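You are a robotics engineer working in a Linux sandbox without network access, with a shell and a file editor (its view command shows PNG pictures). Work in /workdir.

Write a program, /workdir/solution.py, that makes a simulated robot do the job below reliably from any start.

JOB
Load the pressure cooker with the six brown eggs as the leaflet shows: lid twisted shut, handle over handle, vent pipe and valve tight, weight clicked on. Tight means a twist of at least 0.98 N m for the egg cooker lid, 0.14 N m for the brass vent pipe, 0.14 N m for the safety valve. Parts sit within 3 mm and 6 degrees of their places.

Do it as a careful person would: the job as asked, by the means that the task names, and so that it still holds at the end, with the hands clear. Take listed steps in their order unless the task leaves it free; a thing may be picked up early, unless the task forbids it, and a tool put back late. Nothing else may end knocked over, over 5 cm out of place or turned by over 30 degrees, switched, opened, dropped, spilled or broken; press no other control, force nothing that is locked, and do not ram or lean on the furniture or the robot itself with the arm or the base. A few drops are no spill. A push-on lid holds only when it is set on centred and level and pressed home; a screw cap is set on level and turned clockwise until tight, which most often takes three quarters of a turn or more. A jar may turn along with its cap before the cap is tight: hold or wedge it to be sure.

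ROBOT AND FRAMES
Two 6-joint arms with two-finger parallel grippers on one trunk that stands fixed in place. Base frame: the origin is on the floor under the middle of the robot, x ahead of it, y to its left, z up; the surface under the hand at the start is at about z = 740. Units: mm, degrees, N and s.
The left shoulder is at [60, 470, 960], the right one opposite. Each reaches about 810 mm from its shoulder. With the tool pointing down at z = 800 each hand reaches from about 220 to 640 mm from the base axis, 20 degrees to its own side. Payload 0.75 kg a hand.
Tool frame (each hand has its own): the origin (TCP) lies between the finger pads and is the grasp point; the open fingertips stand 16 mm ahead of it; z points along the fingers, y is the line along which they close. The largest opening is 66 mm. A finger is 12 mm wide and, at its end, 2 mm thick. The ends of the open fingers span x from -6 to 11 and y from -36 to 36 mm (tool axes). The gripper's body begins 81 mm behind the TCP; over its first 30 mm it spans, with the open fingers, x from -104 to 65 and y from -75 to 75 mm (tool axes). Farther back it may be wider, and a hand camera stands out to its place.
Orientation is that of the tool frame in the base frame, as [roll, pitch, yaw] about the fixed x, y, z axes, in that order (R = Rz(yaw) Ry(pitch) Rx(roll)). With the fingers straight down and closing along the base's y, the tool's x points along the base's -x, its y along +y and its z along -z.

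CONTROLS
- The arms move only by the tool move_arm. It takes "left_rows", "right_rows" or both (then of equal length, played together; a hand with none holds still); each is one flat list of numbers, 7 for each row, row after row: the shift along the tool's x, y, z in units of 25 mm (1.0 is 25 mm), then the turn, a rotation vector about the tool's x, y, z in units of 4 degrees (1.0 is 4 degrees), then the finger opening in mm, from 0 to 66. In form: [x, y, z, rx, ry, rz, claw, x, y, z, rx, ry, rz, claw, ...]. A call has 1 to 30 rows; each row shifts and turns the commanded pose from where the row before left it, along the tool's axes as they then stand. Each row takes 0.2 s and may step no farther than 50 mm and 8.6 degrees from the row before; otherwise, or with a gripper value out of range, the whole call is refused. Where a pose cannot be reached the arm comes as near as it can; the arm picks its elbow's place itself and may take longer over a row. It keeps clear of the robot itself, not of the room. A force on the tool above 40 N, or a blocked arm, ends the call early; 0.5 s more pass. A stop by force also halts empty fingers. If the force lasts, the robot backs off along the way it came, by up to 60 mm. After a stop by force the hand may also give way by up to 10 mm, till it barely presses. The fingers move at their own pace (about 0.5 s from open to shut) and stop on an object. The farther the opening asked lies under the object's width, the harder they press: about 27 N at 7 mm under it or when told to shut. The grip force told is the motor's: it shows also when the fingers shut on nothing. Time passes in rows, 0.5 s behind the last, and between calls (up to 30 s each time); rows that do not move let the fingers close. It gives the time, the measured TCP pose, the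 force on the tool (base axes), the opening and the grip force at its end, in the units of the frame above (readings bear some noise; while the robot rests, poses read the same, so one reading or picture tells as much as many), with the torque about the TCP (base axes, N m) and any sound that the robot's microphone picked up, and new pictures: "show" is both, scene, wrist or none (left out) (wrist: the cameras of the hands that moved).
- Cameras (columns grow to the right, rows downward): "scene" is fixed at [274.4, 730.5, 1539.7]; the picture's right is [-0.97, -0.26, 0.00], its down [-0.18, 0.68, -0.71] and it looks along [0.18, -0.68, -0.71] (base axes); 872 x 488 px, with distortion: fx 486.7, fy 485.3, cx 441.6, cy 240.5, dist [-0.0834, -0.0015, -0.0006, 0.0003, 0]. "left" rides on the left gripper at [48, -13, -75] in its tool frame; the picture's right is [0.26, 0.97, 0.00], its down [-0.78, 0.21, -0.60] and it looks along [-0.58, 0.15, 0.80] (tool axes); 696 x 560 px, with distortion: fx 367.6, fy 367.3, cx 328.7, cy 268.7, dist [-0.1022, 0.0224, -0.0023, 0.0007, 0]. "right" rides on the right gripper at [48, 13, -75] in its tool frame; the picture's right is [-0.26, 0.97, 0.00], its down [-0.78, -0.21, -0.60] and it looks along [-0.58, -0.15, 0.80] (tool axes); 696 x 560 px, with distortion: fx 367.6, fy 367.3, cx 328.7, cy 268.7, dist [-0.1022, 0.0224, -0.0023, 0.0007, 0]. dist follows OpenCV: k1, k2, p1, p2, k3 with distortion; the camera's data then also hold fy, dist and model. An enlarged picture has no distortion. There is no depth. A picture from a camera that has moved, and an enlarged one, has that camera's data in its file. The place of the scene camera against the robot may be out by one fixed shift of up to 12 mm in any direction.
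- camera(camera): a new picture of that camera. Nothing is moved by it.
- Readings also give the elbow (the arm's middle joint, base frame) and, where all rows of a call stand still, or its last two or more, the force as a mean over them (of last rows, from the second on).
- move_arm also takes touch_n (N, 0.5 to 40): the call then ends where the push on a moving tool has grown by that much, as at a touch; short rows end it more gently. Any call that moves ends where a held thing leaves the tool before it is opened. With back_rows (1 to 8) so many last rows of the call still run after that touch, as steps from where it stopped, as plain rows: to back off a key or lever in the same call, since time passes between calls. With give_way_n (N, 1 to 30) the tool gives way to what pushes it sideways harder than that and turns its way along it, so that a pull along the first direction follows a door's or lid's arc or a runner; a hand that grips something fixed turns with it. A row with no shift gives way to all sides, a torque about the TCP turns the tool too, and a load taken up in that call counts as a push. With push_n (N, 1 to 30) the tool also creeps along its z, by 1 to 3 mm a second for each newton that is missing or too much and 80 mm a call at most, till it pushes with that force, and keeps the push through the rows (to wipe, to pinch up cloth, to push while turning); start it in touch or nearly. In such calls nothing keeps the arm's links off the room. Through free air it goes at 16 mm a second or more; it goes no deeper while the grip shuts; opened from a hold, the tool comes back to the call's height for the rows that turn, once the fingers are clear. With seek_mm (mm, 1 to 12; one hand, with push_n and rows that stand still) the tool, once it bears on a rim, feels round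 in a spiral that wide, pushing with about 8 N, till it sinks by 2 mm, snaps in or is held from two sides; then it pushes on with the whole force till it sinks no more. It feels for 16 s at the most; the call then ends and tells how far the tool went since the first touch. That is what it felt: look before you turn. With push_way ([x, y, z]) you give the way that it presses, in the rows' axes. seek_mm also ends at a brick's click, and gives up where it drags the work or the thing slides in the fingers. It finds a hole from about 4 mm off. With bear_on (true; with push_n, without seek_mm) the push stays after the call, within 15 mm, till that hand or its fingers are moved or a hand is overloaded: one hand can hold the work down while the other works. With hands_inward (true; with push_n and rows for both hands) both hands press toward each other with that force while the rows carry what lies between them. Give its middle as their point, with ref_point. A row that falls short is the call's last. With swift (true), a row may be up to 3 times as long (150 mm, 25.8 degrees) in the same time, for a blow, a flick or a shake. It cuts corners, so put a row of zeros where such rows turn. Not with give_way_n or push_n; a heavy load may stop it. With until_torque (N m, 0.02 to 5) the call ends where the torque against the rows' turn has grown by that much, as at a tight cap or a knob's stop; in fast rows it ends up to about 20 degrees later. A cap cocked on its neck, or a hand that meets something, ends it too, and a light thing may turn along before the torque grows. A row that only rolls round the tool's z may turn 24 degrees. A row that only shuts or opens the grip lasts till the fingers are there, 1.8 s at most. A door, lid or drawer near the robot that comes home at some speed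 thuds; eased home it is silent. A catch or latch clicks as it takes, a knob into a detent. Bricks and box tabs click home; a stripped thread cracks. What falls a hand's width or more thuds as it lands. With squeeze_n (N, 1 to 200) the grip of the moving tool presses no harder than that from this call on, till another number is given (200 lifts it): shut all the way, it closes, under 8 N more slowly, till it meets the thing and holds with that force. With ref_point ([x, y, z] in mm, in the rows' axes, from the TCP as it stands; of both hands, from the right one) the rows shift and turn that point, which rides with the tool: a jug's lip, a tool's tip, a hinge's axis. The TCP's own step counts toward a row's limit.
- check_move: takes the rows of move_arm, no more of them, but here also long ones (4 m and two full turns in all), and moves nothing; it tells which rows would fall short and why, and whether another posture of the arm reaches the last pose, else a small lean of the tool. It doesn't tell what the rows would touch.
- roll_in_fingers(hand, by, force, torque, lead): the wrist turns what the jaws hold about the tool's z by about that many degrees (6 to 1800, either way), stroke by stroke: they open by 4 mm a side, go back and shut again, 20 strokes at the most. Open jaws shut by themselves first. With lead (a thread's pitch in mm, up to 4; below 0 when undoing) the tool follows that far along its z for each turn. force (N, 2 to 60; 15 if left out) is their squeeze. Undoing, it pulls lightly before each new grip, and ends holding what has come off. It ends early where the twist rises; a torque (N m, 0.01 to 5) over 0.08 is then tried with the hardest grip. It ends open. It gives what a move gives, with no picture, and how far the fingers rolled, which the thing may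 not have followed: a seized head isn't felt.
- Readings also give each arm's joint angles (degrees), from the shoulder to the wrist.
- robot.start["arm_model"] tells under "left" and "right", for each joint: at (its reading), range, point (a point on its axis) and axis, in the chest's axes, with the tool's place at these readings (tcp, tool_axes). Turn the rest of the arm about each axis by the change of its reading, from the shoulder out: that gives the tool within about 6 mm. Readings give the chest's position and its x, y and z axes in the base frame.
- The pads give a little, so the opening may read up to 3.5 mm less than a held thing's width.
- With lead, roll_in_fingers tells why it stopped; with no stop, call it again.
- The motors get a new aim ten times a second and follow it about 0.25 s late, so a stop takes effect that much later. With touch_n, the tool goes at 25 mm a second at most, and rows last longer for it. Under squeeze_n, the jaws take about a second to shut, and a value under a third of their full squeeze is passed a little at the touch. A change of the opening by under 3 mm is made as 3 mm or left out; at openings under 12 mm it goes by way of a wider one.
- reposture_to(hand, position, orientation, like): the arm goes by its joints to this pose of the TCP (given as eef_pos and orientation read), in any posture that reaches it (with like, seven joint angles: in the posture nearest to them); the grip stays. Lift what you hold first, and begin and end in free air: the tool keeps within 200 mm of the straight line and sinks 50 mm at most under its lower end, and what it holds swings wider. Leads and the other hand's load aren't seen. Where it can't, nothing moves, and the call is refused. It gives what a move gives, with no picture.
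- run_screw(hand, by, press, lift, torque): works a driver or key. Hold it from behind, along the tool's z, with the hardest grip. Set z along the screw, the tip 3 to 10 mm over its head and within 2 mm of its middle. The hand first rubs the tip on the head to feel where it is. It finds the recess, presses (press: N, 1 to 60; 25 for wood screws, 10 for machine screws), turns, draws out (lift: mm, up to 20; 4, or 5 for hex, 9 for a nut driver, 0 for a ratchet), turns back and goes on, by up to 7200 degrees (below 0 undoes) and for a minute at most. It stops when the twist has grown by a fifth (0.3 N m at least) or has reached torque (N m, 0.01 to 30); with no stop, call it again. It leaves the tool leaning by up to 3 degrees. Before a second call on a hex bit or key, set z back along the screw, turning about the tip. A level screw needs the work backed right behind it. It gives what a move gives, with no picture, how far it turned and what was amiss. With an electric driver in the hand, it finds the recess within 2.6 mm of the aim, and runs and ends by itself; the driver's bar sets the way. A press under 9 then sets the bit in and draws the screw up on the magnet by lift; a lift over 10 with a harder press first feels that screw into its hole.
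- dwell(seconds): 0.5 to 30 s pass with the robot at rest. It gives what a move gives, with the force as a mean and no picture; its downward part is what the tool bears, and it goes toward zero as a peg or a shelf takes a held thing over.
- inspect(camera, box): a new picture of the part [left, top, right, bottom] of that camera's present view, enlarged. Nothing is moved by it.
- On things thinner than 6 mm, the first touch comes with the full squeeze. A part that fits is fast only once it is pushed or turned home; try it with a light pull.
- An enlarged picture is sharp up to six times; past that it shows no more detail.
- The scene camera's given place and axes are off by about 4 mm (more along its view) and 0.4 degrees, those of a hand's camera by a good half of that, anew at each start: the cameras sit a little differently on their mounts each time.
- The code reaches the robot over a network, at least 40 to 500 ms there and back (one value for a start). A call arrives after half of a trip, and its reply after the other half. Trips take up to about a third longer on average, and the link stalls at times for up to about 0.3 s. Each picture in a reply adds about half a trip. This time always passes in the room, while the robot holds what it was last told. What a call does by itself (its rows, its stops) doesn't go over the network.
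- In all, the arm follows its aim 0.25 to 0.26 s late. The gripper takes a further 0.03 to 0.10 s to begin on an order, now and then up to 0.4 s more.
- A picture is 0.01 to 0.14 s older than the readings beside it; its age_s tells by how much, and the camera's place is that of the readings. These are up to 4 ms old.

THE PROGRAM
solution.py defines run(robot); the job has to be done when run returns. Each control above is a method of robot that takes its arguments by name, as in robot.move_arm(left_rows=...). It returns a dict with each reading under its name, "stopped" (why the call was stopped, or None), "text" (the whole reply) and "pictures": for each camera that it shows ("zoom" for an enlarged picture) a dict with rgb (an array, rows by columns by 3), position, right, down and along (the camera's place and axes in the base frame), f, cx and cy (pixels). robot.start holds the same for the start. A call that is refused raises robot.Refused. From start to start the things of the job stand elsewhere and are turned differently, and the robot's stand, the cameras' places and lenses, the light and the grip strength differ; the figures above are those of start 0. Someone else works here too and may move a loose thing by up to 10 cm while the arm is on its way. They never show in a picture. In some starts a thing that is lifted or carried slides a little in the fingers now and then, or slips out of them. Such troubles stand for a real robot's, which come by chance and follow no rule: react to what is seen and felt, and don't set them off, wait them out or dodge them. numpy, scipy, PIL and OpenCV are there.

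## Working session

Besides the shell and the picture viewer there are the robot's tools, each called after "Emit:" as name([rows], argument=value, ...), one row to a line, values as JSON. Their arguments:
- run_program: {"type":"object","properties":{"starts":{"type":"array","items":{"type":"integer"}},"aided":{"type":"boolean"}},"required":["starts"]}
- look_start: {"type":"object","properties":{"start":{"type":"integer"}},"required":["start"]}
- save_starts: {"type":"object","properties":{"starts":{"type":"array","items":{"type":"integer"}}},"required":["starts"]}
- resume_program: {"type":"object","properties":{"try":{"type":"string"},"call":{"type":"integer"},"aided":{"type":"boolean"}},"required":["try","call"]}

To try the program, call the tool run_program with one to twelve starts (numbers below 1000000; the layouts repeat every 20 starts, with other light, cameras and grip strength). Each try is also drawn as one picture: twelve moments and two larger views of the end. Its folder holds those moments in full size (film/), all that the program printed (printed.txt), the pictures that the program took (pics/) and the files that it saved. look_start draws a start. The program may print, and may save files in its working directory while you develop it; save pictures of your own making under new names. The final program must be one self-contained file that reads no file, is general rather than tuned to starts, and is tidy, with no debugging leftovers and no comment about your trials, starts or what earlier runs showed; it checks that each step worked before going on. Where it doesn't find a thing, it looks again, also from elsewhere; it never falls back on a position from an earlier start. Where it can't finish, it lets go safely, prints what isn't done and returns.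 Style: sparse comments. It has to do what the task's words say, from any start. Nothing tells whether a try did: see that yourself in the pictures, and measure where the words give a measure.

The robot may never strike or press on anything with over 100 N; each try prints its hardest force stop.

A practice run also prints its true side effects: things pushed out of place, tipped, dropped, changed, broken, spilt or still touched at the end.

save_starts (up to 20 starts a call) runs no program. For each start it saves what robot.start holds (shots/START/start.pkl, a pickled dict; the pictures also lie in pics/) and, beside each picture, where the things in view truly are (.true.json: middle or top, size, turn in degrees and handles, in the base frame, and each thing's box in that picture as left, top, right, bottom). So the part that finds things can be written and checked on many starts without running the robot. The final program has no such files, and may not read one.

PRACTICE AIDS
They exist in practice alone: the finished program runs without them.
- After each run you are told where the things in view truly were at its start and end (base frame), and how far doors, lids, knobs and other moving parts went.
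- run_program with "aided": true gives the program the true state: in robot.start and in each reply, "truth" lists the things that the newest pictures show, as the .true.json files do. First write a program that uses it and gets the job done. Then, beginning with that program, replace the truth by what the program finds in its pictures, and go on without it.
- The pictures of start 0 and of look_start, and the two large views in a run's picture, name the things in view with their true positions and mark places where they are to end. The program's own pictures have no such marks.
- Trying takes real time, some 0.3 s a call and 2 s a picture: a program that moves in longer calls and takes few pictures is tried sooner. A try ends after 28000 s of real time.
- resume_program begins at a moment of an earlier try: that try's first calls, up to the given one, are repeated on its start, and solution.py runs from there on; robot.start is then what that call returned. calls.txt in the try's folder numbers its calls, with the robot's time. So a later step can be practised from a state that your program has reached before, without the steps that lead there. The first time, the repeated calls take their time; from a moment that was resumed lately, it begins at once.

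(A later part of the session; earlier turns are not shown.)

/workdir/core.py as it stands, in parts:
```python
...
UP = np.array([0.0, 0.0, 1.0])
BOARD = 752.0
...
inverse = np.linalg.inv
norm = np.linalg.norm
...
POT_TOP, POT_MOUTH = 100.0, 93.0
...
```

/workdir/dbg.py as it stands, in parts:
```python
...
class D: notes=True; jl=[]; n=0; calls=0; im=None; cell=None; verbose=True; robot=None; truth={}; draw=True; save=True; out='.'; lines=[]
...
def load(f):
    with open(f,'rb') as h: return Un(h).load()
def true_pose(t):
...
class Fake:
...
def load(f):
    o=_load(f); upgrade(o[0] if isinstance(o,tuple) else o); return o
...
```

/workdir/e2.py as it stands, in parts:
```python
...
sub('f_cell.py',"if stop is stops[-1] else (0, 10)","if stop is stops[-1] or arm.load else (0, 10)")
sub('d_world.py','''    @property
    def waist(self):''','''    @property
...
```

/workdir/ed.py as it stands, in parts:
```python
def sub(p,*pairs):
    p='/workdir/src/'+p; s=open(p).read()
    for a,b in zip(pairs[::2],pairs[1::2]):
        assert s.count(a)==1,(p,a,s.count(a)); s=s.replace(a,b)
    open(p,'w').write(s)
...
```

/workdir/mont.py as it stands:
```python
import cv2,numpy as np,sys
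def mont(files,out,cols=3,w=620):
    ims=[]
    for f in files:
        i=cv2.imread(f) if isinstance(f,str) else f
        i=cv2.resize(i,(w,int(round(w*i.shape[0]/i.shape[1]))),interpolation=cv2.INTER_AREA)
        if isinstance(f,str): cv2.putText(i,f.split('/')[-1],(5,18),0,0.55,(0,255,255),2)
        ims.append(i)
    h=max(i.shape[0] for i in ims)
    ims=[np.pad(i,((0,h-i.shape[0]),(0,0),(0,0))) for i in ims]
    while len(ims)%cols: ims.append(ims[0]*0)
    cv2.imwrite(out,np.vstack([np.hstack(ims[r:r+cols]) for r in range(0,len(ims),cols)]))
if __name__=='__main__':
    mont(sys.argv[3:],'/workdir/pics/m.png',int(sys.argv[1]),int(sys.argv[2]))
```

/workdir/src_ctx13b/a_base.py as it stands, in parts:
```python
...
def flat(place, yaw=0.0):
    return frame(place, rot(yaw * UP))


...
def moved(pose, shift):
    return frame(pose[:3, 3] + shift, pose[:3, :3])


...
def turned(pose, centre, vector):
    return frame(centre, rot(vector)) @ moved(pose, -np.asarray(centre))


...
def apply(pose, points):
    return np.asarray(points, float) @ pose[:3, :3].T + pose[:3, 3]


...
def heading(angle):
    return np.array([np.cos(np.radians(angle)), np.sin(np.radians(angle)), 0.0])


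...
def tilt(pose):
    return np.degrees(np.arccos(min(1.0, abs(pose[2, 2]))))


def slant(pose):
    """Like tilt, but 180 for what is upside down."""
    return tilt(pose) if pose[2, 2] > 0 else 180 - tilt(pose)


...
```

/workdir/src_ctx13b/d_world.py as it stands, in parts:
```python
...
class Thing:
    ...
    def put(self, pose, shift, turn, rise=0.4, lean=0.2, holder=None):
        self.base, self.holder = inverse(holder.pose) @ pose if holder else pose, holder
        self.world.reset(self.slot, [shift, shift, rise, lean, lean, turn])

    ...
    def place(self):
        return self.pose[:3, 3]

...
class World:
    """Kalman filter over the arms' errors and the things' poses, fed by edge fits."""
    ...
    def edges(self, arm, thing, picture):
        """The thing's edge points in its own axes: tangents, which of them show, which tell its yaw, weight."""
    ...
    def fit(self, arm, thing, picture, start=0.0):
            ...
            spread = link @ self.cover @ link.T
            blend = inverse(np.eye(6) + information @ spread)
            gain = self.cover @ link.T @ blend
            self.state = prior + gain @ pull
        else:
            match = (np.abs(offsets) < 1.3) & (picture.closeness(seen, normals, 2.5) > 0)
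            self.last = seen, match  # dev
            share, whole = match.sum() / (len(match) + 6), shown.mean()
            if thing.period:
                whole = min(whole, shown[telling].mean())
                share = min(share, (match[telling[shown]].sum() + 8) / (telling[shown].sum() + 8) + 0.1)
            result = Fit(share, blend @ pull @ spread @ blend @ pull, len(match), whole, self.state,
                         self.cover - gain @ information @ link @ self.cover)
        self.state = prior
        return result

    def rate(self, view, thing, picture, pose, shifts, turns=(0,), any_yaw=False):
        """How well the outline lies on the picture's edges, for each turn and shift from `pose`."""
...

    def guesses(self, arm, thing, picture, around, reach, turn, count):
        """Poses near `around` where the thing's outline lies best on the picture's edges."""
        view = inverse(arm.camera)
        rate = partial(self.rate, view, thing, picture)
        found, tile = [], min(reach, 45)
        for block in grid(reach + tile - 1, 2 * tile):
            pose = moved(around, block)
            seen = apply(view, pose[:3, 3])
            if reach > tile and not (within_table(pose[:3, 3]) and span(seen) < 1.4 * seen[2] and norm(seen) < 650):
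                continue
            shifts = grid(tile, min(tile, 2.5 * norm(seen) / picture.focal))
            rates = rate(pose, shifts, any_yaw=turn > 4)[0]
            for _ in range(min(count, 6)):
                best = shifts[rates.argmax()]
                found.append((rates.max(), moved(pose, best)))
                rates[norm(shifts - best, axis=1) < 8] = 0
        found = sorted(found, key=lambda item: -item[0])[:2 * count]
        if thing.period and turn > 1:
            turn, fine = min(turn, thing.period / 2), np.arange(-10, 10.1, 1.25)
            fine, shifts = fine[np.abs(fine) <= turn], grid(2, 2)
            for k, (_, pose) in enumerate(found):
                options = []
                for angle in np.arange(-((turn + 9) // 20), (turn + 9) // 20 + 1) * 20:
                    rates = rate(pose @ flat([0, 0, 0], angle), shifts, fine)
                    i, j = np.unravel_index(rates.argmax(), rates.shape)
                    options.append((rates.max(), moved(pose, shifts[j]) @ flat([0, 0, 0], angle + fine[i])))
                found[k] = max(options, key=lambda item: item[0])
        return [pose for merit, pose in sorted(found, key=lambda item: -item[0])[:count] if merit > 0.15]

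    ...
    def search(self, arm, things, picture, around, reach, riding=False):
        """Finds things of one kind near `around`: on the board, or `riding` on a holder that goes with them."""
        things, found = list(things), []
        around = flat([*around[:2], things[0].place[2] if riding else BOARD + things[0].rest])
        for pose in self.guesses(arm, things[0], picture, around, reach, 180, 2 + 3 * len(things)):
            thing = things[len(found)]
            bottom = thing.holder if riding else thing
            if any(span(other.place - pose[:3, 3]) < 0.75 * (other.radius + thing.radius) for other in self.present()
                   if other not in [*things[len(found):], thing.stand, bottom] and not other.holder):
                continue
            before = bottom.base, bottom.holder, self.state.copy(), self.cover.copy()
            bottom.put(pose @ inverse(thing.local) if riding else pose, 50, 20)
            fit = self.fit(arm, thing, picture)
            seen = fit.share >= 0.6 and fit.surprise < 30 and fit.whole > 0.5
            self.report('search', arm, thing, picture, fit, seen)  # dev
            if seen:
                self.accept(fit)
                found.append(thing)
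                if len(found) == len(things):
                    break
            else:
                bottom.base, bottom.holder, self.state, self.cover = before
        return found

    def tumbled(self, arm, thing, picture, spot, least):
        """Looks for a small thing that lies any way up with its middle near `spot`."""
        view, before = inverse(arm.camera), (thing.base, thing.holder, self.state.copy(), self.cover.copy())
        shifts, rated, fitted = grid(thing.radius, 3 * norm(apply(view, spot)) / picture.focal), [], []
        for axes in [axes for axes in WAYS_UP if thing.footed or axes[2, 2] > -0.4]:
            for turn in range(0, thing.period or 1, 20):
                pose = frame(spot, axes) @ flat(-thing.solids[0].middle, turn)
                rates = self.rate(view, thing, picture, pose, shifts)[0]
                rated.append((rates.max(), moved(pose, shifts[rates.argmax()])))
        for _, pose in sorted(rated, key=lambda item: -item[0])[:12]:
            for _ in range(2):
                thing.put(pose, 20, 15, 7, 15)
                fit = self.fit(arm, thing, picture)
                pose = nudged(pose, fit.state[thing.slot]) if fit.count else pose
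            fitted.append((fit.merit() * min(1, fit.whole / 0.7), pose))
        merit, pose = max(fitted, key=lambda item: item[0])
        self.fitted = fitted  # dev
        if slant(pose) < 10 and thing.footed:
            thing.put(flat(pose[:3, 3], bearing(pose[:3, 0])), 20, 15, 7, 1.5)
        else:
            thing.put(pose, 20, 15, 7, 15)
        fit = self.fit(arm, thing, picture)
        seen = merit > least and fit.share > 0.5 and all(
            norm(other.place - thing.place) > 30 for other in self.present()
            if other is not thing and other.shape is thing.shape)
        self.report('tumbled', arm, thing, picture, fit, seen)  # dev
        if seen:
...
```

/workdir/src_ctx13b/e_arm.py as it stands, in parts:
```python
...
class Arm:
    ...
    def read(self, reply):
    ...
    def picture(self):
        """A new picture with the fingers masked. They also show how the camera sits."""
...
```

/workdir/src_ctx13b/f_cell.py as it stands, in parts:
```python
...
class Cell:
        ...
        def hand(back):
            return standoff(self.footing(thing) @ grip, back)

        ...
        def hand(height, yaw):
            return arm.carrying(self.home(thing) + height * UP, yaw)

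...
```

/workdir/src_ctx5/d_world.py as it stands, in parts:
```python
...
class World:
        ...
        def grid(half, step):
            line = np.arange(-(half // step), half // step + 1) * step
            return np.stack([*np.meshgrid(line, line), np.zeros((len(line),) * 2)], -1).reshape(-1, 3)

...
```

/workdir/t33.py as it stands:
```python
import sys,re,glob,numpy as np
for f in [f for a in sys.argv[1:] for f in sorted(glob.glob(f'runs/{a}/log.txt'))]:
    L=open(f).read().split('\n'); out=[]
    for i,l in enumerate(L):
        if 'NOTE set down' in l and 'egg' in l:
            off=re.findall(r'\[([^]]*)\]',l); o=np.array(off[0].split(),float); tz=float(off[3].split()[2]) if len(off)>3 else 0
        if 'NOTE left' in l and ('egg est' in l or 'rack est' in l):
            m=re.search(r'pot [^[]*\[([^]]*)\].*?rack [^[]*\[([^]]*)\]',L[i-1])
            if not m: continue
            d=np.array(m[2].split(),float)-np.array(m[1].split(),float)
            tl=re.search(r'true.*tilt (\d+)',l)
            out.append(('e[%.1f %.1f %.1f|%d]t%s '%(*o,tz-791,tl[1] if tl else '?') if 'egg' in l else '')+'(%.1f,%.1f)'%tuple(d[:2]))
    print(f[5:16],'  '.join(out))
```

Emit:
run_program(starts=[60,61,62,63,64,65,66,67,68,70], aided=true)

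```text
start 60: the program ran to its end; ended at 900 s after 762 calls; force stops 0; side effects: none; picture: runs/064_start60/film.png
truly, at the start (base frame, mm): egg rack middle [570.0, -275.0, 797.0], turned -90.0 degrees; brown egg middle [433.0, -270.0, 785.0], turned -90.0 degrees; brown egg middle [433.0, -335.0, 785.0], turned -90.0 degrees; brown egg middle [433.0, -400.0, 785.0], turned -90.0 degrees; brown egg middle [371.0, -270.0, 785.0], turned -90.0 degrees; brown egg middle [371.0, -335.0, 785.0], turned -90.0 degrees; brown egg middle [371.0, -400.0, 785.0], turned -90.0 degrees; egg cooker lid middle [502.0, 236.0, 779.0], turned -55.0 degrees; brass vent pipe middle [380.0, 370.0, 777.0], turned -90.0 degrees; safety valve middle [380.0, 305.0, 768.0], turned -90.0 degrees; whistle weight middle [380.0, 240.0, 770.0], turned -90.0 degrees; egg cooker pot middle [508.0, -51.0, 802.0], turned -50.0 degrees; cooker parts board middle [500.0, -20.0, 754.0], turned -90.0 degrees
truly, at the end (base frame, mm): egg cooker lid middle [410.0, 32.0, 869.0], turned -14.0 degrees; brass vent pipe middle [424.0, 89.0, 893.0], turned -63.0 degrees; safety valve middle [437.0, 145.0, 884.0], turned -15.0 degrees; whistle weight middle [424.0, 89.0, 910.0], turned -68.0 degrees
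[410] DROP lid 1 at [452.6, 20.9, 941.8] [([449.0, 28.0, 870.0], 0)]
[411] Again: the lid slipped out
step 10 done at t=533/533 attempt 1
[553] DROP vent pipe 9 at [433.1, 86.6, 919.4] [([428.0, 86.0, 897.0], 0)]
[554] Again: the vent pipe slipped out
[615] twists [0.0, 0.0, 0.26, 0.22] 22.0
step 12 done at t=731/731 attempt 1
[690] twists [0.0, 0.0, 0.29, 0.37] 22.3
step 14 done at t=892/892 attempt 0
calls 762 looks 119 cpu 69 wall 1219

start 61: the program ran to its end; ended at 1188 s after 856 calls; force stops 0; side effects: none; picture: runs/064_start61/film.png
truly, at the start (base frame, mm): egg rack middle [570.0, -275.0, 797.0], turned -90.0 degrees; brown egg middle [433.0, -270.0, 785.0], turned -90.0 degrees; brown egg middle [433.0, -335.0, 785.0], turned -90.0 degrees; brown egg middle [433.0, -400.0, 785.0], turned -90.0 degrees; brown egg middle [371.0, -270.0, 785.0], turned -90.0 degrees; brown egg middle [371.0, -335.0, 785.0], turned -90.0 degrees; brown egg middle [371.0, -400.0, 785.0], turned -90.0 degrees; egg cooker lid middle [502.0, 236.0, 779.0], turned -55.0 degrees; brass vent pipe middle [380.0, 370.0, 777.0], turned -90.0 degrees; safety valve middle [380.0, 305.0, 768.0], turned -90.0 degrees; whistle weight middle [380.0, 240.0, 770.0], turned -90.0 degrees; egg cooker pot middle [508.0, -51.0, 802.0], turned -50.0 degrees; cooker parts board middle [500.0, -20.0, 754.0], turned -90.0 degrees
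truly, at the end (base frame, mm): egg cooker lid middle [421.0, 24.0, 869.0], turned -11.0 degrees; brass vent pipe middle [433.0, 82.0, 893.0], turned -134.0 degrees; safety valve middle [444.0, 139.0, 884.0], turned -5.0 degrees; whistle weight middle [433.0, 82.0, 910.0], turned -70.0 degrees
[515] DROP vent pipe 9 at [427.6, 75.3, 932.6] [([418.0, 56.0, 881.0], 99)]
[516] Again: the vent pipe slipped out
[549] lay down 98.00235112953376 10.000000000000012 1.9976488704668032 [596.  330.  763.3] -60
[588] stand up 90.7969018954952 50.0 40.7969018954952
[709] twists [0.0, 0.0, 0.16, 0.21, 0.19, 0.21, 0.25] 22.1
step 12 done at t=990/990 attempt 1
[787] twists [0.0, 0.0, 0.18, 0.18, 0.27] 22.3
step 14 done at t=1179/1179 attempt 0
calls 856 looks 148 cpu 84 wall 1536

start 62: the program ran to its end; ended at 650 s after 460 calls; force stops 0; side effects: none; picture: runs/064_start62/film.png
truly, at the start (base frame, mm): egg rack middle [570.0, -275.0, 797.0], turned -90.0 degrees; brown egg middle [433.0, -270.0, 785.0], turned -90.0 degrees; brown egg middle [433.0, -335.0, 785.0], turned -90.0 degrees; brown egg middle [433.0, -400.0, 785.0], turned -90.0 degrees; brown egg middle [371.0, -270.0, 785.0], turned -90.0 degrees; brown egg middle [371.0, -335.0, 785.0], turned -90.0 degrees; brown egg middle [371.0, -400.0, 785.0], turned -90.0 degrees; egg cooker lid middle [502.0, 236.0, 779.0], turned -55.0 degrees; brass vent pipe middle [380.0, 370.0, 777.0], turned -90.0 degrees; safety valve middle [380.0, 305.0, 768.0], turned -90.0 degrees; whistle weight middle [380.0, 240.0, 770.0], turned -90.0 degrees; egg cooker pot middle [508.0, -51.0, 802.0], turned -50.0 degrees; cooker parts board middle [500.0, -20.0, 754.0], turned -90.0 degrees
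truly, at the end (base frame, mm): egg rack middle [428.0, 89.0, 801.0], turned -70.0 degrees; brown egg middle [448.0, 35.0, 791.0], turned 75.0 degrees; brown egg middle [371.0, 99.0, 791.0], turned -48.0 degrees; brown egg middle [485.0, 79.0, 791.0], turned 142.0 degrees; brown egg middle [408.0, 143.0, 791.0], turned -51.0 degrees; brown egg middle [391.0, 45.0, 791.0], turned -24.0 degrees; egg cooker lid middle [461.0, 91.0, 880.0], turned -2.0 degrees; brass vent pipe middle [380.0, 370.0, 777.0], turned -90.0 degrees; safety valve middle [380.0, 305.0, 768.0], turned -90.0 degrees; whistle weight middle [380.0, 240.0, 770.0], turned -90.0 degrees
[411] DROP lid 1 at [457.3, 64.5, 971.8] [([461.0, 91.0, 880.0], 8)]
[412] Again: the lid slipped out
[455] Stopped: the lid cannot be found. Not done: the lid onto the pot, twisting the lid shut, screwing the vent pipe in, screwing the safety valve in, clicking the weight on
calls 460 looks 84 cpu 79 wall 825

start 63: the program ran to its end; ended at 980 s after 739 calls; force stops 0; side effects: none; picture: runs/064_start63/film.png
truly, at the start (base frame, mm): egg rack middle [570.0, -275.0, 797.0], turned -90.0 degrees; brown egg middle [433.0, -270.0, 785.0], turned -90.0 degrees; brown egg middle [433.0, -335.0, 785.0], turned -90.0 degrees; brown egg middle [433.0, -400.0, 785.0], turned -90.0 degrees; brown egg middle [371.0, -270.0, 785.0], turned -90.0 degrees; brown egg middle [371.0, -335.0, 785.0], turned -90.0 degrees; brown egg middle [371.0, -400.0, 785.0], turned -90.0 degrees; egg cooker lid middle [502.0, 236.0, 779.0], turned -55.0 degrees; brass vent pipe middle [380.0, 370.0, 777.0], turned -90.0 degrees; safety valve middle [380.0, 305.0, 768.0], turned -90.0 degrees; whistle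 weight middle [380.0, 240.0, 770.0], turned -90.0 degrees; egg cooker pot middle [508.0, -51.0, 802.0], turned -50.0 degrees; cooker parts board middle [500.0, -20.0, 754.0], turned -90.0 degrees
truly, at the end (base frame, mm): egg cooker lid middle [423.0, 31.0, 869.0], turned -9.0 degrees; brass vent pipe middle [432.0, 89.0, 893.0], turned -7.0 degrees; safety valve middle [441.0, 146.0, 884.0], turned -2.0 degrees; whistle weight middle [432.0, 89.0, 910.0], turned -69.0 degrees
[503] DROP vent pipe 9 at [383.5, 367.1, 883.3] [([379.0, 371.0, 777.0], 0)]
[504] Again: the vent pipe slipped out
[593] twists [0.0, 0.0, 0.25, 0.25] 22.1
step 12 done at t=785/785 attempt 1
[669] twists [0.0, 0.0, 0.17, 0.25] 22.1
step 14 done at t=971/971 attempt 0
calls 739 looks 115 cpu 64 wall 1341

start 64: the program ran to its end; ended at 889 s after 745 calls; force stops 0; side effects: none; picture: runs/064_start64/film.png
truly, at the start (base frame, mm): egg rack middle [570.0, -275.0, 797.0], turned -90.0 degrees; brown egg middle [433.0, -270.0, 785.0], turned -90.0 degrees; brown egg middle [433.0, -335.0, 785.0], turned -90.0 degrees; brown egg middle [433.0, -400.0, 785.0], turned -90.0 degrees; brown egg middle [371.0, -270.0, 785.0], turned -90.0 degrees; brown egg middle [371.0, -335.0, 785.0], turned -90.0 degrees; brown egg middle [371.0, -400.0, 785.0], turned -90.0 degrees; egg cooker lid middle [502.0, 237.0, 779.0], turned -55.0 degrees; brass vent pipe middle [380.0, 370.0, 777.0], turned -90.0 degrees; safety valve middle [380.0, 305.0, 768.0], turned -90.0 degrees; whistle weight middle [380.0, 240.0, 770.0], turned -90.0 degrees; egg cooker pot middle [508.0, -51.0, 802.0], turned -50.0 degrees; cooker parts board middle [500.0, -20.0, 754.0],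 turned -90.0 degrees
truly, at the end (base frame, mm): egg cooker lid middle [421.0, 34.0, 869.0], turned -6.0 degrees; brass vent pipe middle [427.0, 92.0, 893.0], turned -7.0 degrees; safety valve middle [434.0, 149.0, 884.0], turned -1.0 degrees; whistle weight middle [427.0, 92.0, 910.0], turned -67.0 degrees
[509] DROP vent pipe 9 at [382.9, 371.9, 843.8] [([380.0, 371.0, 777.0], 0)]
[510] Again: the vent pipe slipped out
[597] twists [0.0, 0.0, 0.13, 0.27, 0.23] 22.3
step 12 done at t=714/714 attempt 1
[673] twists [0.0, 0.0, 0.19, 0.23, 0.2] 22.4
step 14 done at t=881/881 attempt 0
calls 745 looks 115 cpu 63 wall 1235

start 65: the program ran to its end; ended at 707 s after 515 calls; force stops 0; side effects: none; picture: runs/064_start65/film.png
truly, at the start (base frame, mm): egg rack middle [570.0, -275.0, 797.0], turned -90.0 degrees; brown egg middle [433.0, -270.0, 785.0], turned -90.0 degrees; brown egg middle [433.0, -335.0, 785.0], turned -90.0 degrees; brown egg middle [433.0, -400.0, 785.0], turned -90.0 degrees; brown egg middle [371.0, -270.0, 785.0], turned -90.0 degrees; brown egg middle [371.0, -335.0, 785.0], turned -90.0 degrees; brown egg middle [371.0, -400.0, 785.0], turned -90.0 degrees; egg cooker lid middle [502.0, 237.0, 779.0], turned -55.0 degrees; brass vent pipe middle [380.0, 370.0, 777.0], turned -90.0 degrees; safety valve middle [380.0, 305.0, 768.0], turned -90.0 degrees; whistle weight middle [380.0, 240.0, 770.0], turned -90.0 degrees; egg cooker pot middle [508.0, -51.0, 802.0], turned -50.0 degrees; cooker parts board middle [500.0, -20.0, 754.0], turned -90.0 degrees
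truly, at the end (base frame, mm): egg rack middle [442.0, 84.0, 801.0], turned -70.0 degrees; brown egg middle [462.0, 30.0, 791.0], turned 77.0 degrees; brown egg middle [385.0, 95.0, 791.0], turned -45.0 degrees; brown egg middle [499.0, 74.0, 791.0], turned 160.0 degrees; brown egg middle [405.0, 40.0, 791.0], turned -20.0 degrees; egg cooker lid middle [474.0, 58.0, 880.0], turned 6.0 degrees; brass vent pipe middle [380.0, 370.0, 777.0], turned -90.0 degrees; safety valve middle [380.0, 305.0, 768.0], turned -90.0 degrees; whistle weight middle [380.0, 240.0, 770.0], turned -90.0 degrees
[402] Again: the load has been set right and needs another look
step 9 done at t=508/508 attempt 1
[466] DROP lid 1 at [463.3, 33.2, 971.2] [([474.0, 58.0, 880.0], 6)]
[467] Again: the lid slipped out
[510] Stopped: the lid cannot be found. Not done: the lid onto the pot, twisting the lid shut, screwing the vent pipe in, screwing the safety valve in, clicking the weight on
calls 515 looks 94 cpu 85 wall 917

start 66: the program ran to its end; ended at 1071 s after 854 calls; force stops 0; side effects: none; picture: runs/064_start66/film.png
truly, at the start (base frame, mm): egg rack middle [570.0, -275.0, 797.0], turned -90.0 degrees; brown egg middle [433.0, -270.0, 785.0], turned -90.0 degrees; brown egg middle [433.0, -335.0, 785.0], turned -90.0 degrees; brown egg middle [433.0, -400.0, 785.0], turned -90.0 degrees; brown egg middle [371.0, -270.0, 785.0], turned -90.0 degrees; brown egg middle [371.0, -335.0, 785.0], turned -90.0 degrees; brown egg middle [371.0, -400.0, 785.0], turned -90.0 degrees; egg cooker lid middle [502.0, 237.0, 779.0], turned -55.0 degrees; brass vent pipe middle [380.0, 370.0, 777.0], turned -90.0 degrees; safety valve middle [380.0, 305.0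, 768.0], turned -90.0 degrees; whistle weight middle [380.0, 240.0, 770.0], turned -90.0 degrees; egg cooker pot middle [508.0, -51.0, 802.0], turned -50.0 degrees; cooker parts board middle [500.0, -20.0, 754.0], turned -90.0 degrees
truly, at the end (base frame, mm): egg cooker lid middle [380.0, -80.0, 869.0], turned -42.0 degrees; brass vent pipe middle [420.0, -37.0, 893.0], turned -49.0 degrees; safety valve middle [459.0, 6.0, 884.0], turned -41.0 degrees; whistle weight middle [420.0, -36.0, 911.0], turned -97.0 degrees
[564] twists [0.0, 0.0, 0.16, 0.21, 0.2, 0.07, 0.12, 0.15, 0.22, 0.19, 0.22, 0.22] 22.0
[641] twists [0.0, 0.0, 0.18, 0.22, 0.21] 22.3
[670] DROP weight 11 at [424.9, 96.8, 977.5] [([425.0, 91.0, 911.0], 0)]
[671] Again: the weight slipped out
[849] Stopped: the weight cannot be found. Not done: clicking the weight on
calls 854 looks 222 cpu 147 wall 1456

start 67: the program ran to its end; ended at 868 s after 750 calls; force stops 0; side effects: none; picture: runs/064_start67/film.png
truly, at the start (base frame, mm): egg rack middle [570.0, -275.0, 797.0], turned -90.0 degrees; brown egg middle [433.0, -270.0, 785.0], turned -90.0 degrees; brown egg middle [433.0, -335.0, 785.0], turned -90.0 degrees; brown egg middle [433.0, -400.0, 785.0], turned -90.0 degrees; brown egg middle [371.0, -270.0, 785.0], turned -90.0 degrees; brown egg middle [371.0, -335.0, 785.0], turned -90.0 degrees; brown egg middle [371.0, -400.0, 785.0], turned -90.0 degrees; egg cooker lid middle [502.0, 236.0, 779.0], turned -55.0 degrees; brass vent pipe middle [380.0, 370.0, 777.0], turned -90.0 degrees; safety valve middle [380.0, 305.0, 768.0], turned -90.0 degrees; whistle weight middle [380.0, 240.0, 770.0], turned -90.0 degrees; egg cooker pot middle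 [508.0, -51.0, 802.0], turned -50.0 degrees; cooker parts board middle [500.0, -20.0, 754.0], turned -90.0 degrees
truly, at the end (base frame, mm): egg cooker lid middle [427.0, 33.0, 869.0], turned -8.0 degrees; brass vent pipe middle [435.0, 90.0, 893.0], turned -19.0 degrees; safety valve middle [443.0, 148.0, 884.0], turned -6.0 degrees; whistle weight middle [435.0, 90.0, 910.0], turned -69.0 degrees
[517] DROP vent pipe 9 at [383.6, 371.6, 913.0] [([379.0, 371.0, 777.0], 0)]
[518] Again: the vent pipe slipped out
[596] twists [0.0, 0.0, 0.27, 0.29] 22.6
step 12 done at t=696/696 attempt 1
[675] twists [0.0, 0.0, 0.19, 0.24] 22.2
step 14 done at t=861/861 attempt 0
calls 750 looks 115 cpu 65 wall 1240

start 68: the program ran to its end; ended at 767 s after 463 calls; force stops 0; side effects: none; picture: runs/064_start68/film.png
truly, at the start (base frame, mm): egg rack middle [570.0, -275.0, 797.0], turned -90.0 degrees; brown egg middle [433.0, -270.0, 785.0], turned -90.0 degrees; brown egg middle [433.0, -335.0, 785.0], turned -90.0 degrees; brown egg middle [433.0, -400.0, 785.0], turned -90.0 degrees; brown egg middle [371.0, -270.0, 785.0], turned -90.0 degrees; brown egg middle [371.0, -335.0, 785.0], turned -90.0 degrees; brown egg middle [371.0, -400.0, 785.0], turned -90.0 degrees; egg cooker lid middle [502.0, 236.0, 779.0], turned -55.0 degrees; brass vent pipe middle [380.0, 370.0, 777.0], turned -90.0 degrees; safety valve middle [380.0, 305.0, 768.0], turned -90.0 degrees; whistle weight middle [380.0, 240.0, 770.0], turned -90.0 degrees; egg cooker pot middle [508.0, -51.0, 802.0], turned -50.0 degrees; cooker parts board middle [500.0, -20.0, 754.0], turned -90.0 degrees
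truly, at the end (base frame, mm): egg rack middle [433.0, 90.0, 801.0], turned -71.0 degrees; brown egg middle [452.0, 35.0, 791.0], turned 74.0 degrees; brown egg middle [471.0, 134.0, 791.0], turned -11.0 degrees; brown egg middle [376.0, 101.0, 791.0], turned -48.0 degrees; brown egg middle [490.0, 79.0, 791.0], turned 112.0 degrees; brown egg middle [414.0, 145.0, 791.0], turned -54.0 degrees; brown egg middle [395.0, 46.0, 791.0], turned -22.0 degrees; egg cooker lid middle [506.0, 185.0, 860.0], turned -26.0 degrees; brass vent pipe middle [380.0, 370.0, 777.0], turned -90.0 degrees; safety valve middle [380.0, 305.0, 768.0], turned -90.0 degrees; whistle weight middle [380.0, 240.0, 770.0], turned -90.0 degrees
[414] DROP lid 1 at [470.9, 112.7, 966.2] [([506.0, 185.0, 860.0], 31)]
[415] Again: the lid slipped out
[458] Stopped: the lid cannot be found. Not done: the lid onto the pot, twisting the lid shut, screwing the vent pipe in, screwing the safety valve in, clicking the weight on
calls 463 looks 84 cpu 70 wall 924

start 70: the program ran to its end; ended at 677 s after 474 calls; force stops 0; side effects: none; picture: runs/064_start70/film.png
truly, at the start (base frame, mm): egg rack middle [570.0, -275.0, 797.0], turned -90.0 degrees; brown egg middle [433.0, -270.0, 785.0], turned -90.0 degrees; brown egg middle [433.0, -335.0, 785.0], turned -90.0 degrees; brown egg middle [433.0, -400.0, 785.0], turned -90.0 degrees; brown egg middle [371.0, -270.0, 785.0], turned -90.0 degrees; brown egg middle [371.0, -335.0, 785.0], turned -90.0 degrees; brown egg middle [371.0, -400.0, 785.0], turned -90.0 degrees; egg cooker lid middle [502.0, 236.0, 779.0], turned -55.0 degrees; brass vent pipe middle [380.0, 370.0, 777.0], turned -90.0 degrees; safety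 valve middle [380.0, 305.0, 768.0], turned -90.0 degrees; whistle weight middle [380.0, 240.0, 770.0], turned -90.0 degrees; egg cooker pot middle [508.0, -51.0, 802.0], turned -50.0 degrees; cooker parts board middle [500.0, -20.0, 754.0], turned -90.0 degrees
truly, at the end (base frame, mm): egg rack middle [441.0, 84.0, 801.0], turned -70.0 degrees; brown egg middle [384.0, 93.0, 791.0], turned -46.0 degrees; brown egg middle [421.0, 138.0, 791.0], turned -53.0 degrees; brown egg middle [404.0, 39.0, 791.0], turned -22.0 degrees; egg cooker lid middle [497.0, 194.0, 860.0], turned -32.0 degrees; brass vent pipe middle [380.0, 370.0, 777.0], turned -90.0 degrees; safety valve middle [380.0, 305.0, 768.0], turned -90.0 degrees; whistle weight middle [380.0, 240.0, 770.0], turned -90.0 degrees
[408] DROP lid 1 at [484.3, 147.6, 963.0] [([497.0, 194.0, 860.0], 31)]
[409] Again: the lid slipped out
[450] Again: there is no way to take the lid
[454] Again: there is no way to take the lid
[458] Again: there is no way to take the lid
[462] Again: there is no way to take the lid
[466] Again: there is no way to take the lid
[470] Again: there is no way to take the lid
[470] Stopped: too many attempts. Not done: the lid onto the pot, twisting the lid shut, screwing the vent pipe in, screwing the safety valve in, clicking the weight on
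calls 474 looks 82 cpu 70 wall 839
```

```bash
cd /workdir; cp -r src src_ctx13b
python3 t33.py '064*' | sed 's/([^)]*)//g; s/e\[[^]]*\]//g' | tr -s ' '
for s in 62 68; do n=$(grep -n "lid slipped" runs/064_start$s/log.txt | head -1 | cut -d: -f1); tail -n +$n runs/064_start$s/log.txt | grep -A1 "^  look" | grep -v "^--" | head -6 | cut -c1-230; done
f(){ n=$(grep -n "slipped out" runs/064_start$1/log.txt | head -1 | cut -d: -f1); k=$(tail -n +$n runs/064_start$1/log.txt | grep "^  look" | sed -n "$2p" | awk '{print $2}'); printf "runs/064_start$1/look%03d.jpg" $k; }
python3 mont.py 3 560 $(f 62 1) $(f 65 2) $(ls runs/064_start62/film/* | tail -1) $(f 68 1) $(f 70 2) $(ls runs/064_start68/film/* | tail -1)
```

```text
064_start60 t0 t1 t1 t1 t5 t3 
064_start61 t3 t0 t0 t2 t1 t1 
064_start62 t1 t3 t0 t0 t5 t2 
064_start63 t1 t1 t3 t0 t3 t2 
064_start64 t1 t0 t1 t0 t5 t1 
064_start65 t1 t0 t0 t1 t1 t0 
064_start66 t1 t1 t1 t5 t1 t1 
064_start67 t1 t0 t1 t2 t1 t3 
064_start68 t1 t0 t0 t4 t1 t1 
064_start70 t1 t1 t1 t3 t2 t1 
  look 68 [422] left at [ 414.6  160.2 1004.3]
     NO lid 0.12/1/61 [456.2 128.1 752.1] 275.2 t0.7; NO pot 0.27/1/237 [431.8  89.6 751.8] 260.2; NO rack 0.32/0/50 [430.7  89.5 756. ] 49.9; NO egg 0.12/0/51; NO egg 0.40/0/69; NO egg 0.07/0/78; NO egg 0.00/0/90; NO egg 0.19/0/9
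  look 69 [424] left at [ 413.4  101.8 1009.7]
     NO lid 0.25/2/30 [459.8 130.5 751.9] 275.1; NO pot 0.19/0/167 [431.5  89.5 751.8] 260.2; NO rack 0.27/1/38 [430.3  89.4 756. ] 49.9; NO egg 0.08/4/68; egg 0.59/0/45; NO egg 0.10/0/75; NO egg 0.00/0/90; egg 0.59/0/43; NO egg 0
  look 70 [426] left at [ 475.2  173.7 1008.2]
     NO lid 0.12/3/75 [462.2 127.3 751.8] 269.2 t1.5; NO pot 0.30/2/265 [431.6  89.9 751.8] 260.4; NO rack 0.00/0/41 [430.4  89.6 756. ] 49.9; NO egg 0.08/0/56; NO egg 0.00/1/74; NO egg 0.04/0/90; NO egg 0.00/0/81; NO egg 0.04/3/4
  look 68 [425] left at [ 443.4  197.2 1002.4]
     NO lid 0.11/2/94 [492.8 180.4 753.4] 255.5 t0.7; NO pot 0.39/1/174 [434.2  87.3 751.9] 258.8; rack 0.68/1/28 [435.5  88.9 756.4] 48.7; egg 0.92/2/90; egg 0.94/2/90; NO egg 0.18/0/44; NO egg 0.37/0/57; egg 0.84/2/90
  look 69 [427] left at [ 449.2  146.8 1009.4]
     NO lid 0.14/6/82 [496.9 180.  753.3] 255.1 t2.7; NO pot 0.45/1/141 [434.3  87.1 751.9] 258.8; NO rack 0.41/1/26 [435.5  88.7 756.2] 49.0; NO egg 0.00/0/59; egg 0.68/1/67; egg 0.94/2/90; weight 0.81/2/71 [382.6 238.2 752. ]; s
  look 70 [429] left at [ 503.1  224.9 1008.4]
     NO lid 0.21/6/114 [491.  181.4 751.6] 250.0 t2.8; NO pot 0.33/1/210 [434.5  86.5 751.8] 258.7; rack 0.59/1/33 [435.7  88.  756.1] 49.0; NO egg 0.32/1/70; egg 0.83/1/58; egg 0.83/1/47; NO egg 0.10/0/63; NO egg 0.13/0/48; egg 0
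```

View /workdir/pics/m.png

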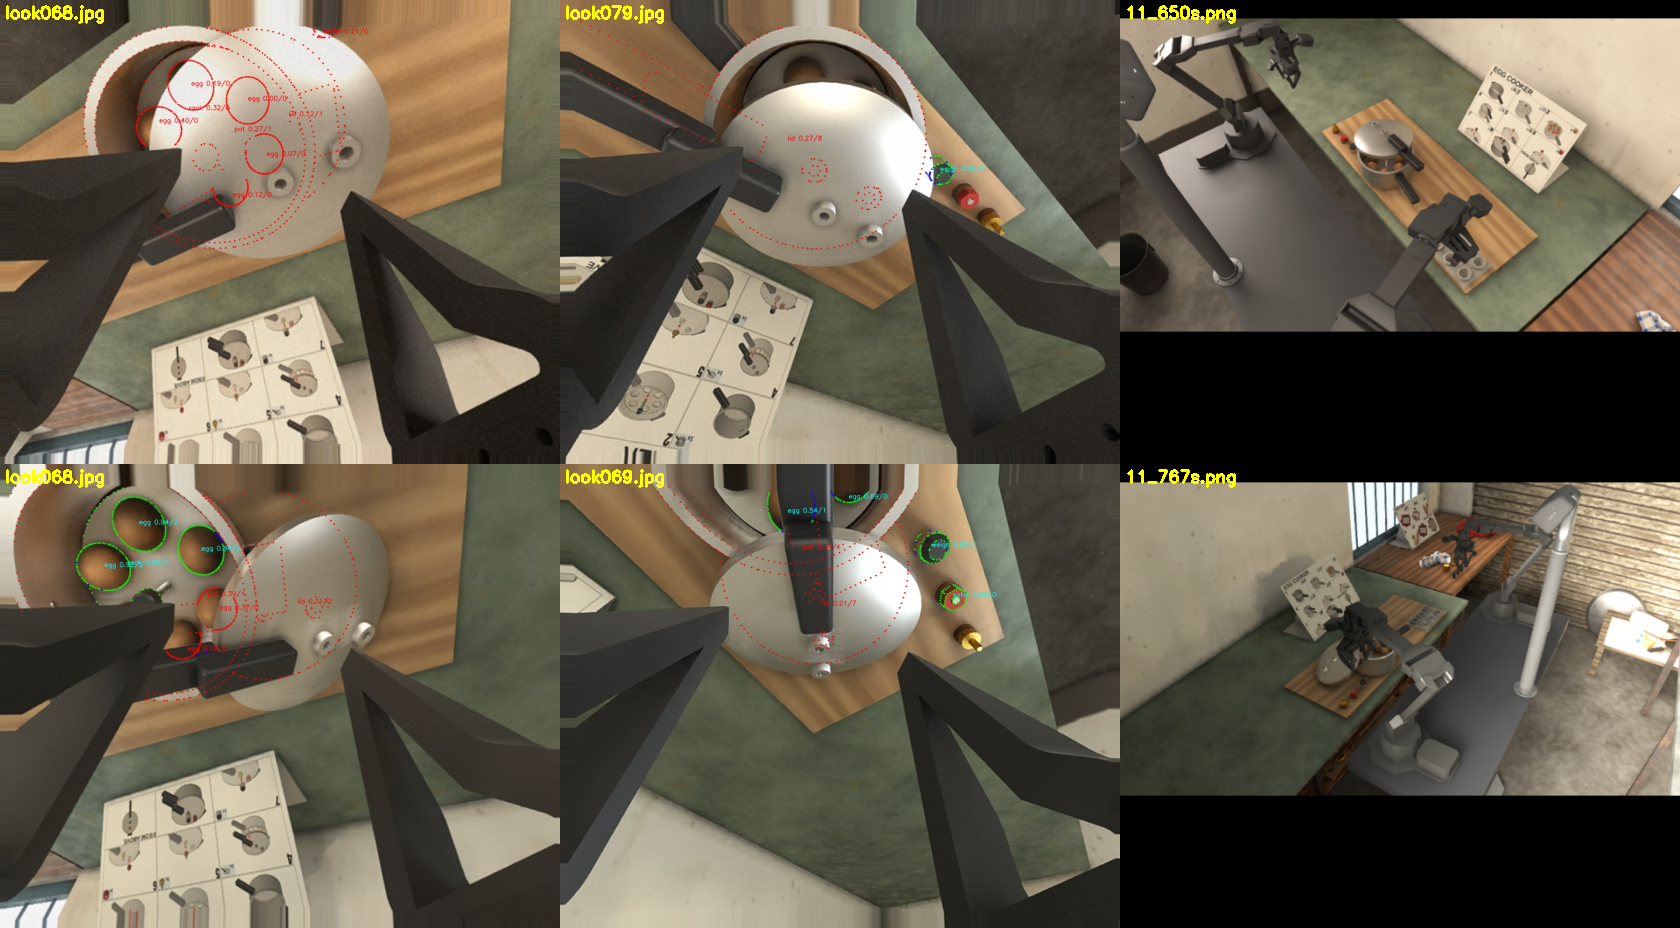

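```bash
cd /workdir
grep -n "S:lid\|NOTE found" runs/064_start70/log.txt | tail -3 | sed 's/.*S:lid/S:lid/' | cut -c1-200
n=$(grep -n "weight slipped" runs/064_start66/log.txt | head -1 | cut -d: -f1); tail -n +$n runs/064_start66/log.txt | grep -o "S:weight[^;]*\|NOTE found.*\|NOTE slid.\{60\}" | cut -c1-170 | head -8
python3 - <<'E'
import glob,re,numpy as np
R=[]
for f in glob.glob('/workdir/runs/0[56]*/log.txt'):
    for l in open(f):
        m=re.search(r'NOTE checked True.*?tilt (\S+) .*true.*tilt (\d+)',l)
        if m: R.append((float(m[1]),int(m[2])))
R=np.array(R)
for t in range(0,11):
    e=R[R[:,1]==t,0]
    if len(e): print(t,len(e),e.mean().round(1),e.std().round(2),np.sort(e).tolist() if t>3 else '')
E
sed -n 94,100p src/b_shapes.py; grep -n "^def grid" -A6 src/a_base.py; grep -n "^def standoff" -A5 src/*.py; grep -n "^def tilt" -A8 src/a_base.py; grep -n "LID_SEAT, \|POT_TOP, " src/b_shapes.py | head -2
```

```text
S:lid 0.84/0/155 [550.6 272.5 752. ] 214.7; S:safety valve 0.88/0/70 [380.7 307.9 764. ] 59.4; S:weight 0.74/0/70 [380.7 242.8 752. ]; S:vent pipe 0.68/0/72 [380.5 372.7 764. ]
533:   NOTE found: lid est [521.4 212.5 752. ] yaw 241.1 tilt 1.4 [-0.   1.4] | true [528.  243.6 748. ] yaw 238 tilt 31 z [748.0, 971.0] 
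S:weight 0.59/0/63 [458.4 215.9 845.3] t85.1 axis [-0.15, -0.98, 0.09] merits [0.61, 0.51, 0.39, 0.39, 0.36]
NOTE found: weight est [458.4 215.9 845.3] yaw 235.9 tilt 85.1 [ -8.8 -56.4]
NOTE slid: lid est [422.2 -38.9 842. ] yaw 227.9 tilt 0.3 [-0.3  0.1]
0 68 1.4 0.61 
1 108 1.4 0.7 
2 29 2.3 1.01 
3 17 2.6 0.85 
4 9 3.6 0.85 [2.2, 2.4, 3.0, 3.2, 3.9, 4.0, 4.2, 4.5, 4.7]
5 5 4.6 0.43 [4.0, 4.4, 4.5, 4.8, 5.3]
8 1 7.6 0.0 [7.6]
9 1 9.8 0.0 [9.8]
10 1 9.2 0.0 [9.2]
LID = [Solid(lathe([(107.2, 0), (107.2, 12.7), (90, 21), (60, 27.5), (30, 30)], 96), True),
       Solid(lathe([(11, 28), (11, BOSS_TOP)]), True), Wire(lathe([(5.1, BOSS_TOP + 0.1)]), True),
       Solid(lathe([(12, -13.5), (12, 0)], at=VALVE_BOSS)), Wire(lathe([(5.9, 0.1)], at=VALVE_BOSS)),
       Solid(bar(49, 137, 13.4, 29.5, 52.8)), Solid(bar(108, 225, 14.2, 14, 36))]
EGG = [Solid(lathe(zip(21.5 * np.cos(EGG_RISE) * (1 - 0.08 * np.sin(EGG_RISE)), 28 * np.sin(EGG_RISE)), 32), True)]
PIPE = [Solid(lathe([(11.65, 0), (11.65, 12)]), True), Solid(lathe([(4, -STUD), (4, 0)], 24), True),
        Solid(lathe([(4.15, 12), (4.15, 29.5), (2.9, PIPE_TOP)], 24), True)]
116:def grid(half, step):
117-    line = np.arange(-(half // step), half // step + 1) * step
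118-    return np.stack([*np.meshgrid(line, line), np.zeros((len(line),) * 2)], -1).reshape(-1, 3)
119-
120-
121-def span(vector):
122-    return float(np.hypot(vector[0], vector[1]))
src/a_base.py:111:def standoff(pose, back):
src/a_base.py-112-    """Where the tool stops on its way to `pose`: over it, or behind it if it leans far."""
src/a_base.py-113-    return moved(pose, back * (-pose[:3, 2] if tilt(pose) > STEEP else UP))
src/a_base.py-114-
src/a_base.py-115-
src/a_base.py-116-def grid(half, step):
102:def tilt(pose):
103-    return np.degrees(np.arccos(min(1.0, abs(pose[2, 2]))))
104-
105-
106-def slant(pose):
107-    """Like tilt, but 180 for what is upside down."""
108-    return tilt(pose) if pose[2, 2] > 0 else 180 - tilt(pose)
109-
110-
77:POT_TOP, POT_MOUTH = 100.0, 93.0
79:LID_SEAT, BOSS_TOP, STUD, PIPE_TOP, STAND_TOP = 90.0, 37.7, 8.0, 34.0, 12.0
```

```bash
cd /workdir; cat > e5.py <<'E'
from ed import *
sub('d_world.py','''    def guesses(self, arm, thing, picture, around, reach, turn, count):
        """Poses near `around` where the thing's outline lies best on the picture's edges."""
''','''    def guesses(self, arm, thing, picture, starts, reach, turn, count):
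        """Poses near `starts` where the thing's outline lies best on the picture's edges."""
''','''        for block in grid(reach + tile - 1, 2 * tile):
            pose = moved(around, block)
''','''        for start, block in product(starts, grid(reach + tile - 1, 2 * tile)):
            pose = moved(start, block)
''','''            rates = rate(pose, shifts, any_yaw=turn > 4)[0]
''','''            rates = rate(pose, shifts, any_yaw=True)[0]
''','''        if thing.period and turn > 1:
            turn, fine = min(turn, thing.period / 2), np.arange(-10, 10.1, 1.25)
            fine, shifts = fine[np.abs(fine) <= turn], grid(2, 2)
''','''        if thing.period:
            turn, fine, shifts = min(turn, thing.period / 2), np.arange(-10, 10.1, 1.25), grid(2, 2)
''','''picture, around, reach, 180, 2 + 3 * len(things))''','''picture, [around], reach, 180, 2 + 3 * len(things))''',
'''        view, before = inverse(arm.camera), (thing.base, thing.holder, self.state.copy(), self.cover.copy())
        shifts, rated, fitted = grid(thing.radius, 3 * norm(apply(view, spot)) / picture.focal), [], []
''','''        view = inverse(arm.camera)
        shifts, rated = grid(thing.radius, 3 * norm(apply(view, spot)) / picture.focal), []
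''','''        for _, pose in sorted(rated, key=lambda item: -item[0])[:12]:
            for _ in range(2):
''','''        rated.sort(key=lambda item: -item[0])
        return self.best_of(arm, thing, picture, [pose for _, pose in rated[:12]], least)

    def perched(self, arm, thing, picture):
        """Looks for a large thing that was dropped: on the board, on the pot's rim, or leaning against that."""
        starts = [thing.pose]
        for slope in range(0, 43, 6):
            for way in np.linspace(0, 360, np.clip(slope, 1, 18), endpoint=False):
                downhill = heading(way)
                pose = turned(thing.pose, thing.place, slope * np.cross(UP, downhill))
                leaning = [thing.radius * np.sin(np.radians(slope)) * UP + 40 * downhill] * (slope > 10)
                on_rim = [(POT_TOP - sunk) * UP for sunk in (2, 14) if slope < 15]
                starts += [moved(pose, shift) for shift in leaning + on_rim]
        return self.best_of(arm, thing, picture, self.guesses(arm, thing, picture, starts, 45, 30, 12), 0.65)

    def best_of(self, arm, thing, picture, poses, least):
        """Fits a thing freely from each of `poses`, and takes the best fit if its merit reaches `least`."""
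        before, fitted = (thing.base, thing.holder, self.state.copy(), self.cover.copy()), [(0.0, thing.pose)]
        for pose in poses:
            for _ in range(2):
''','''        if slant(pose) < 10 and thing.footed:
''','''        if slant(pose) < (10 if thing.tint else 2) and thing.footed:
''')
E
python3 e5.py; python3 build.py; cat > t42.py <<'E'
from dbg import *
import re,time
for s in sys.argv[1:]:
    L=open(f'runs/{s}/log.txt').read().split('\n')
    i=[k for k,l in enumerate(L) if 'Again: the lid slipped' in l][0]
    ns=[int(l.split()[1]) for l in L[i:] if l.startswith('  look')][:4]
    for n in ns:
        c,side,r=load(f'runs/{s}/look{n:03d}.pkl'); arm=getattr(c,side); arm.robot=Fake(r); D.cell=c; D.draw=False
        if n==ns[0]: first=flat([*c.lid.place[:2],BOARD],c.lid.yaw)
        c.lid.put(first,4,4,2,2); c.lid.shown=False
        pic=arm.picture(); t=time.time(); ok=c.world.perched(arm,c.lid,pic)
        T=[(p,a,t_['tilt']) for t_ in r['truth'] for nm,p,a in [true_pose(t_)] if nm=='lid']
        print(s[-2:],n,ok,c.lid.place,f'yaw {c.lid.yaw%360:.0f} tilt {tilt(c.lid.pose):.1f}',[round(float(m),2) for m in sorted([m for m,_ in c.world.fitted])[::-1][:3]],f'{time.time()-t:.1f}s','true',T and (T[0][0][:2],T[0][1]%360,T[0][2]))
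E
python3 t42.py 064_start62 064_start65 064_start68 064_start70 058_start69
```

```text
62 68 False [456.9 127.9 752. ] yaw 273 tilt 0.0 [0.64, 0.59, 0.56] 2.6s true (array([463. , 149.5]), 268.0, 8)
62 69 True [462.3 145.8 845.7] yaw 268 tilt 8.0 [0.82, 0.64, 0.61] 2.4s true (array([463. , 149.5]), 268.0, 8)
62 70 True [463.1 145.2 845.6] yaw 268 tilt 7.5 [0.85, 0.73, 0.55] 2.4s true (array([463. , 149.5]), 268.0, 8)
62 71 True [464.  145.4 846.6] yaw 268 tilt 7.7 [0.85, 0.85, 0.84] 1.8s true (array([463. , 149.5]), 268.0, 8)
65 78 True [462.  114.8 847.7] yaw 276 tilt 6.1 [0.83, 0.81, 0.72] 2.7s true (array([467.9, 116.2]), 276.0, 6)
65 79 True [462.2 115.1 848.2] yaw 276 tilt 6.3 [0.86, 0.86, 0.47] 2.4s true (array([467.9, 116.2]), 276.0, 6)
65 80 True [462.6 114.4 847.7] yaw 276 tilt 6.1 [0.9, 0.89, 0.79] 2.4s true (array([467.9, 116.2]), 276.0, 6)
65 81 True [464.5 114.7 849.5] yaw 276 tilt 6.0 [0.86, 0.85, 0.85] 1.9s true (array([467.9, 116.2]), 276.0, 6)
68 68 True [521.1 218.2 806.8] yaw 247 tilt 30.9 [0.89, 0.49, 0.48] 2.5s true (array([531.6, 237.6]), 244.0, 31)
68 69 True [521.5 217.9 807.6] yaw 246 tilt 31.0 [0.86, 0.82, 0.46] 2.3s true (array([531.6, 237.6]), 244.0, 31)
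68 70 True [520.9 218.2 807.1] yaw 247 tilt 30.9 [0.85, 0.51, 0.5] 2.2s true (array([531.6, 237.6]), 244.0, 31)
68 71 True [522.1 218.  808.2] yaw 246 tilt 30.8 [0.87, 0.71, 0.49] 1.6s true (array([531.6, 237.6]), 244.0, 31)
70 68 True [520.7 224.2 806.5] yaw 236 tilt 30.6 [0.82, 0.41, 0.38] 2.3s true (array([528. , 243.6]), 238.0, 31)
70 69 True [520.1 225.4 806.9] yaw 237 tilt 30.8 [0.71, 0.39, 0.37] 2.3s true (array([528. , 243.6]), 238.0, 31)
70 70 True [520.8 224.6 805.9] yaw 237 tilt 30.1 [0.89, 0.54, 0.49] 2.3s true (array([528. , 243.6]), 238.0, 31)
70 71 True [521.4 224.3 807.5] yaw 236 tilt 30.7 [0.78, 0.77, 0.77] 1.7s true (array([528. , 243.6]), 238.0, 31)
69 65 True [541.4 272.7 752.1] yaw 216 tilt 0.0 [0.81, 0.46, 0.34] 2.3s true (array([547.3, 270.4]), 216.0, 0)
69 66 False [544.3 271.  752. ] yaw 215 tilt 0.0 [0.13, 0.13, 0.1] 0.6s true (array([547.3, 270.4]), 216.0, 0)
69 67 False [544.3 271.  752. ] yaw 215 tilt 0.0 [0.05, 0.03, 0.02] 0.5s true (array([547.3, 270.4]), 216.0, 0)
69 68 False [544.3 271.  752. ] yaw 215 tilt 0.0 [0.46, 0.21, 0.2] 7.9s true (array([547.3, 270.4]), 216.0, 0)
```

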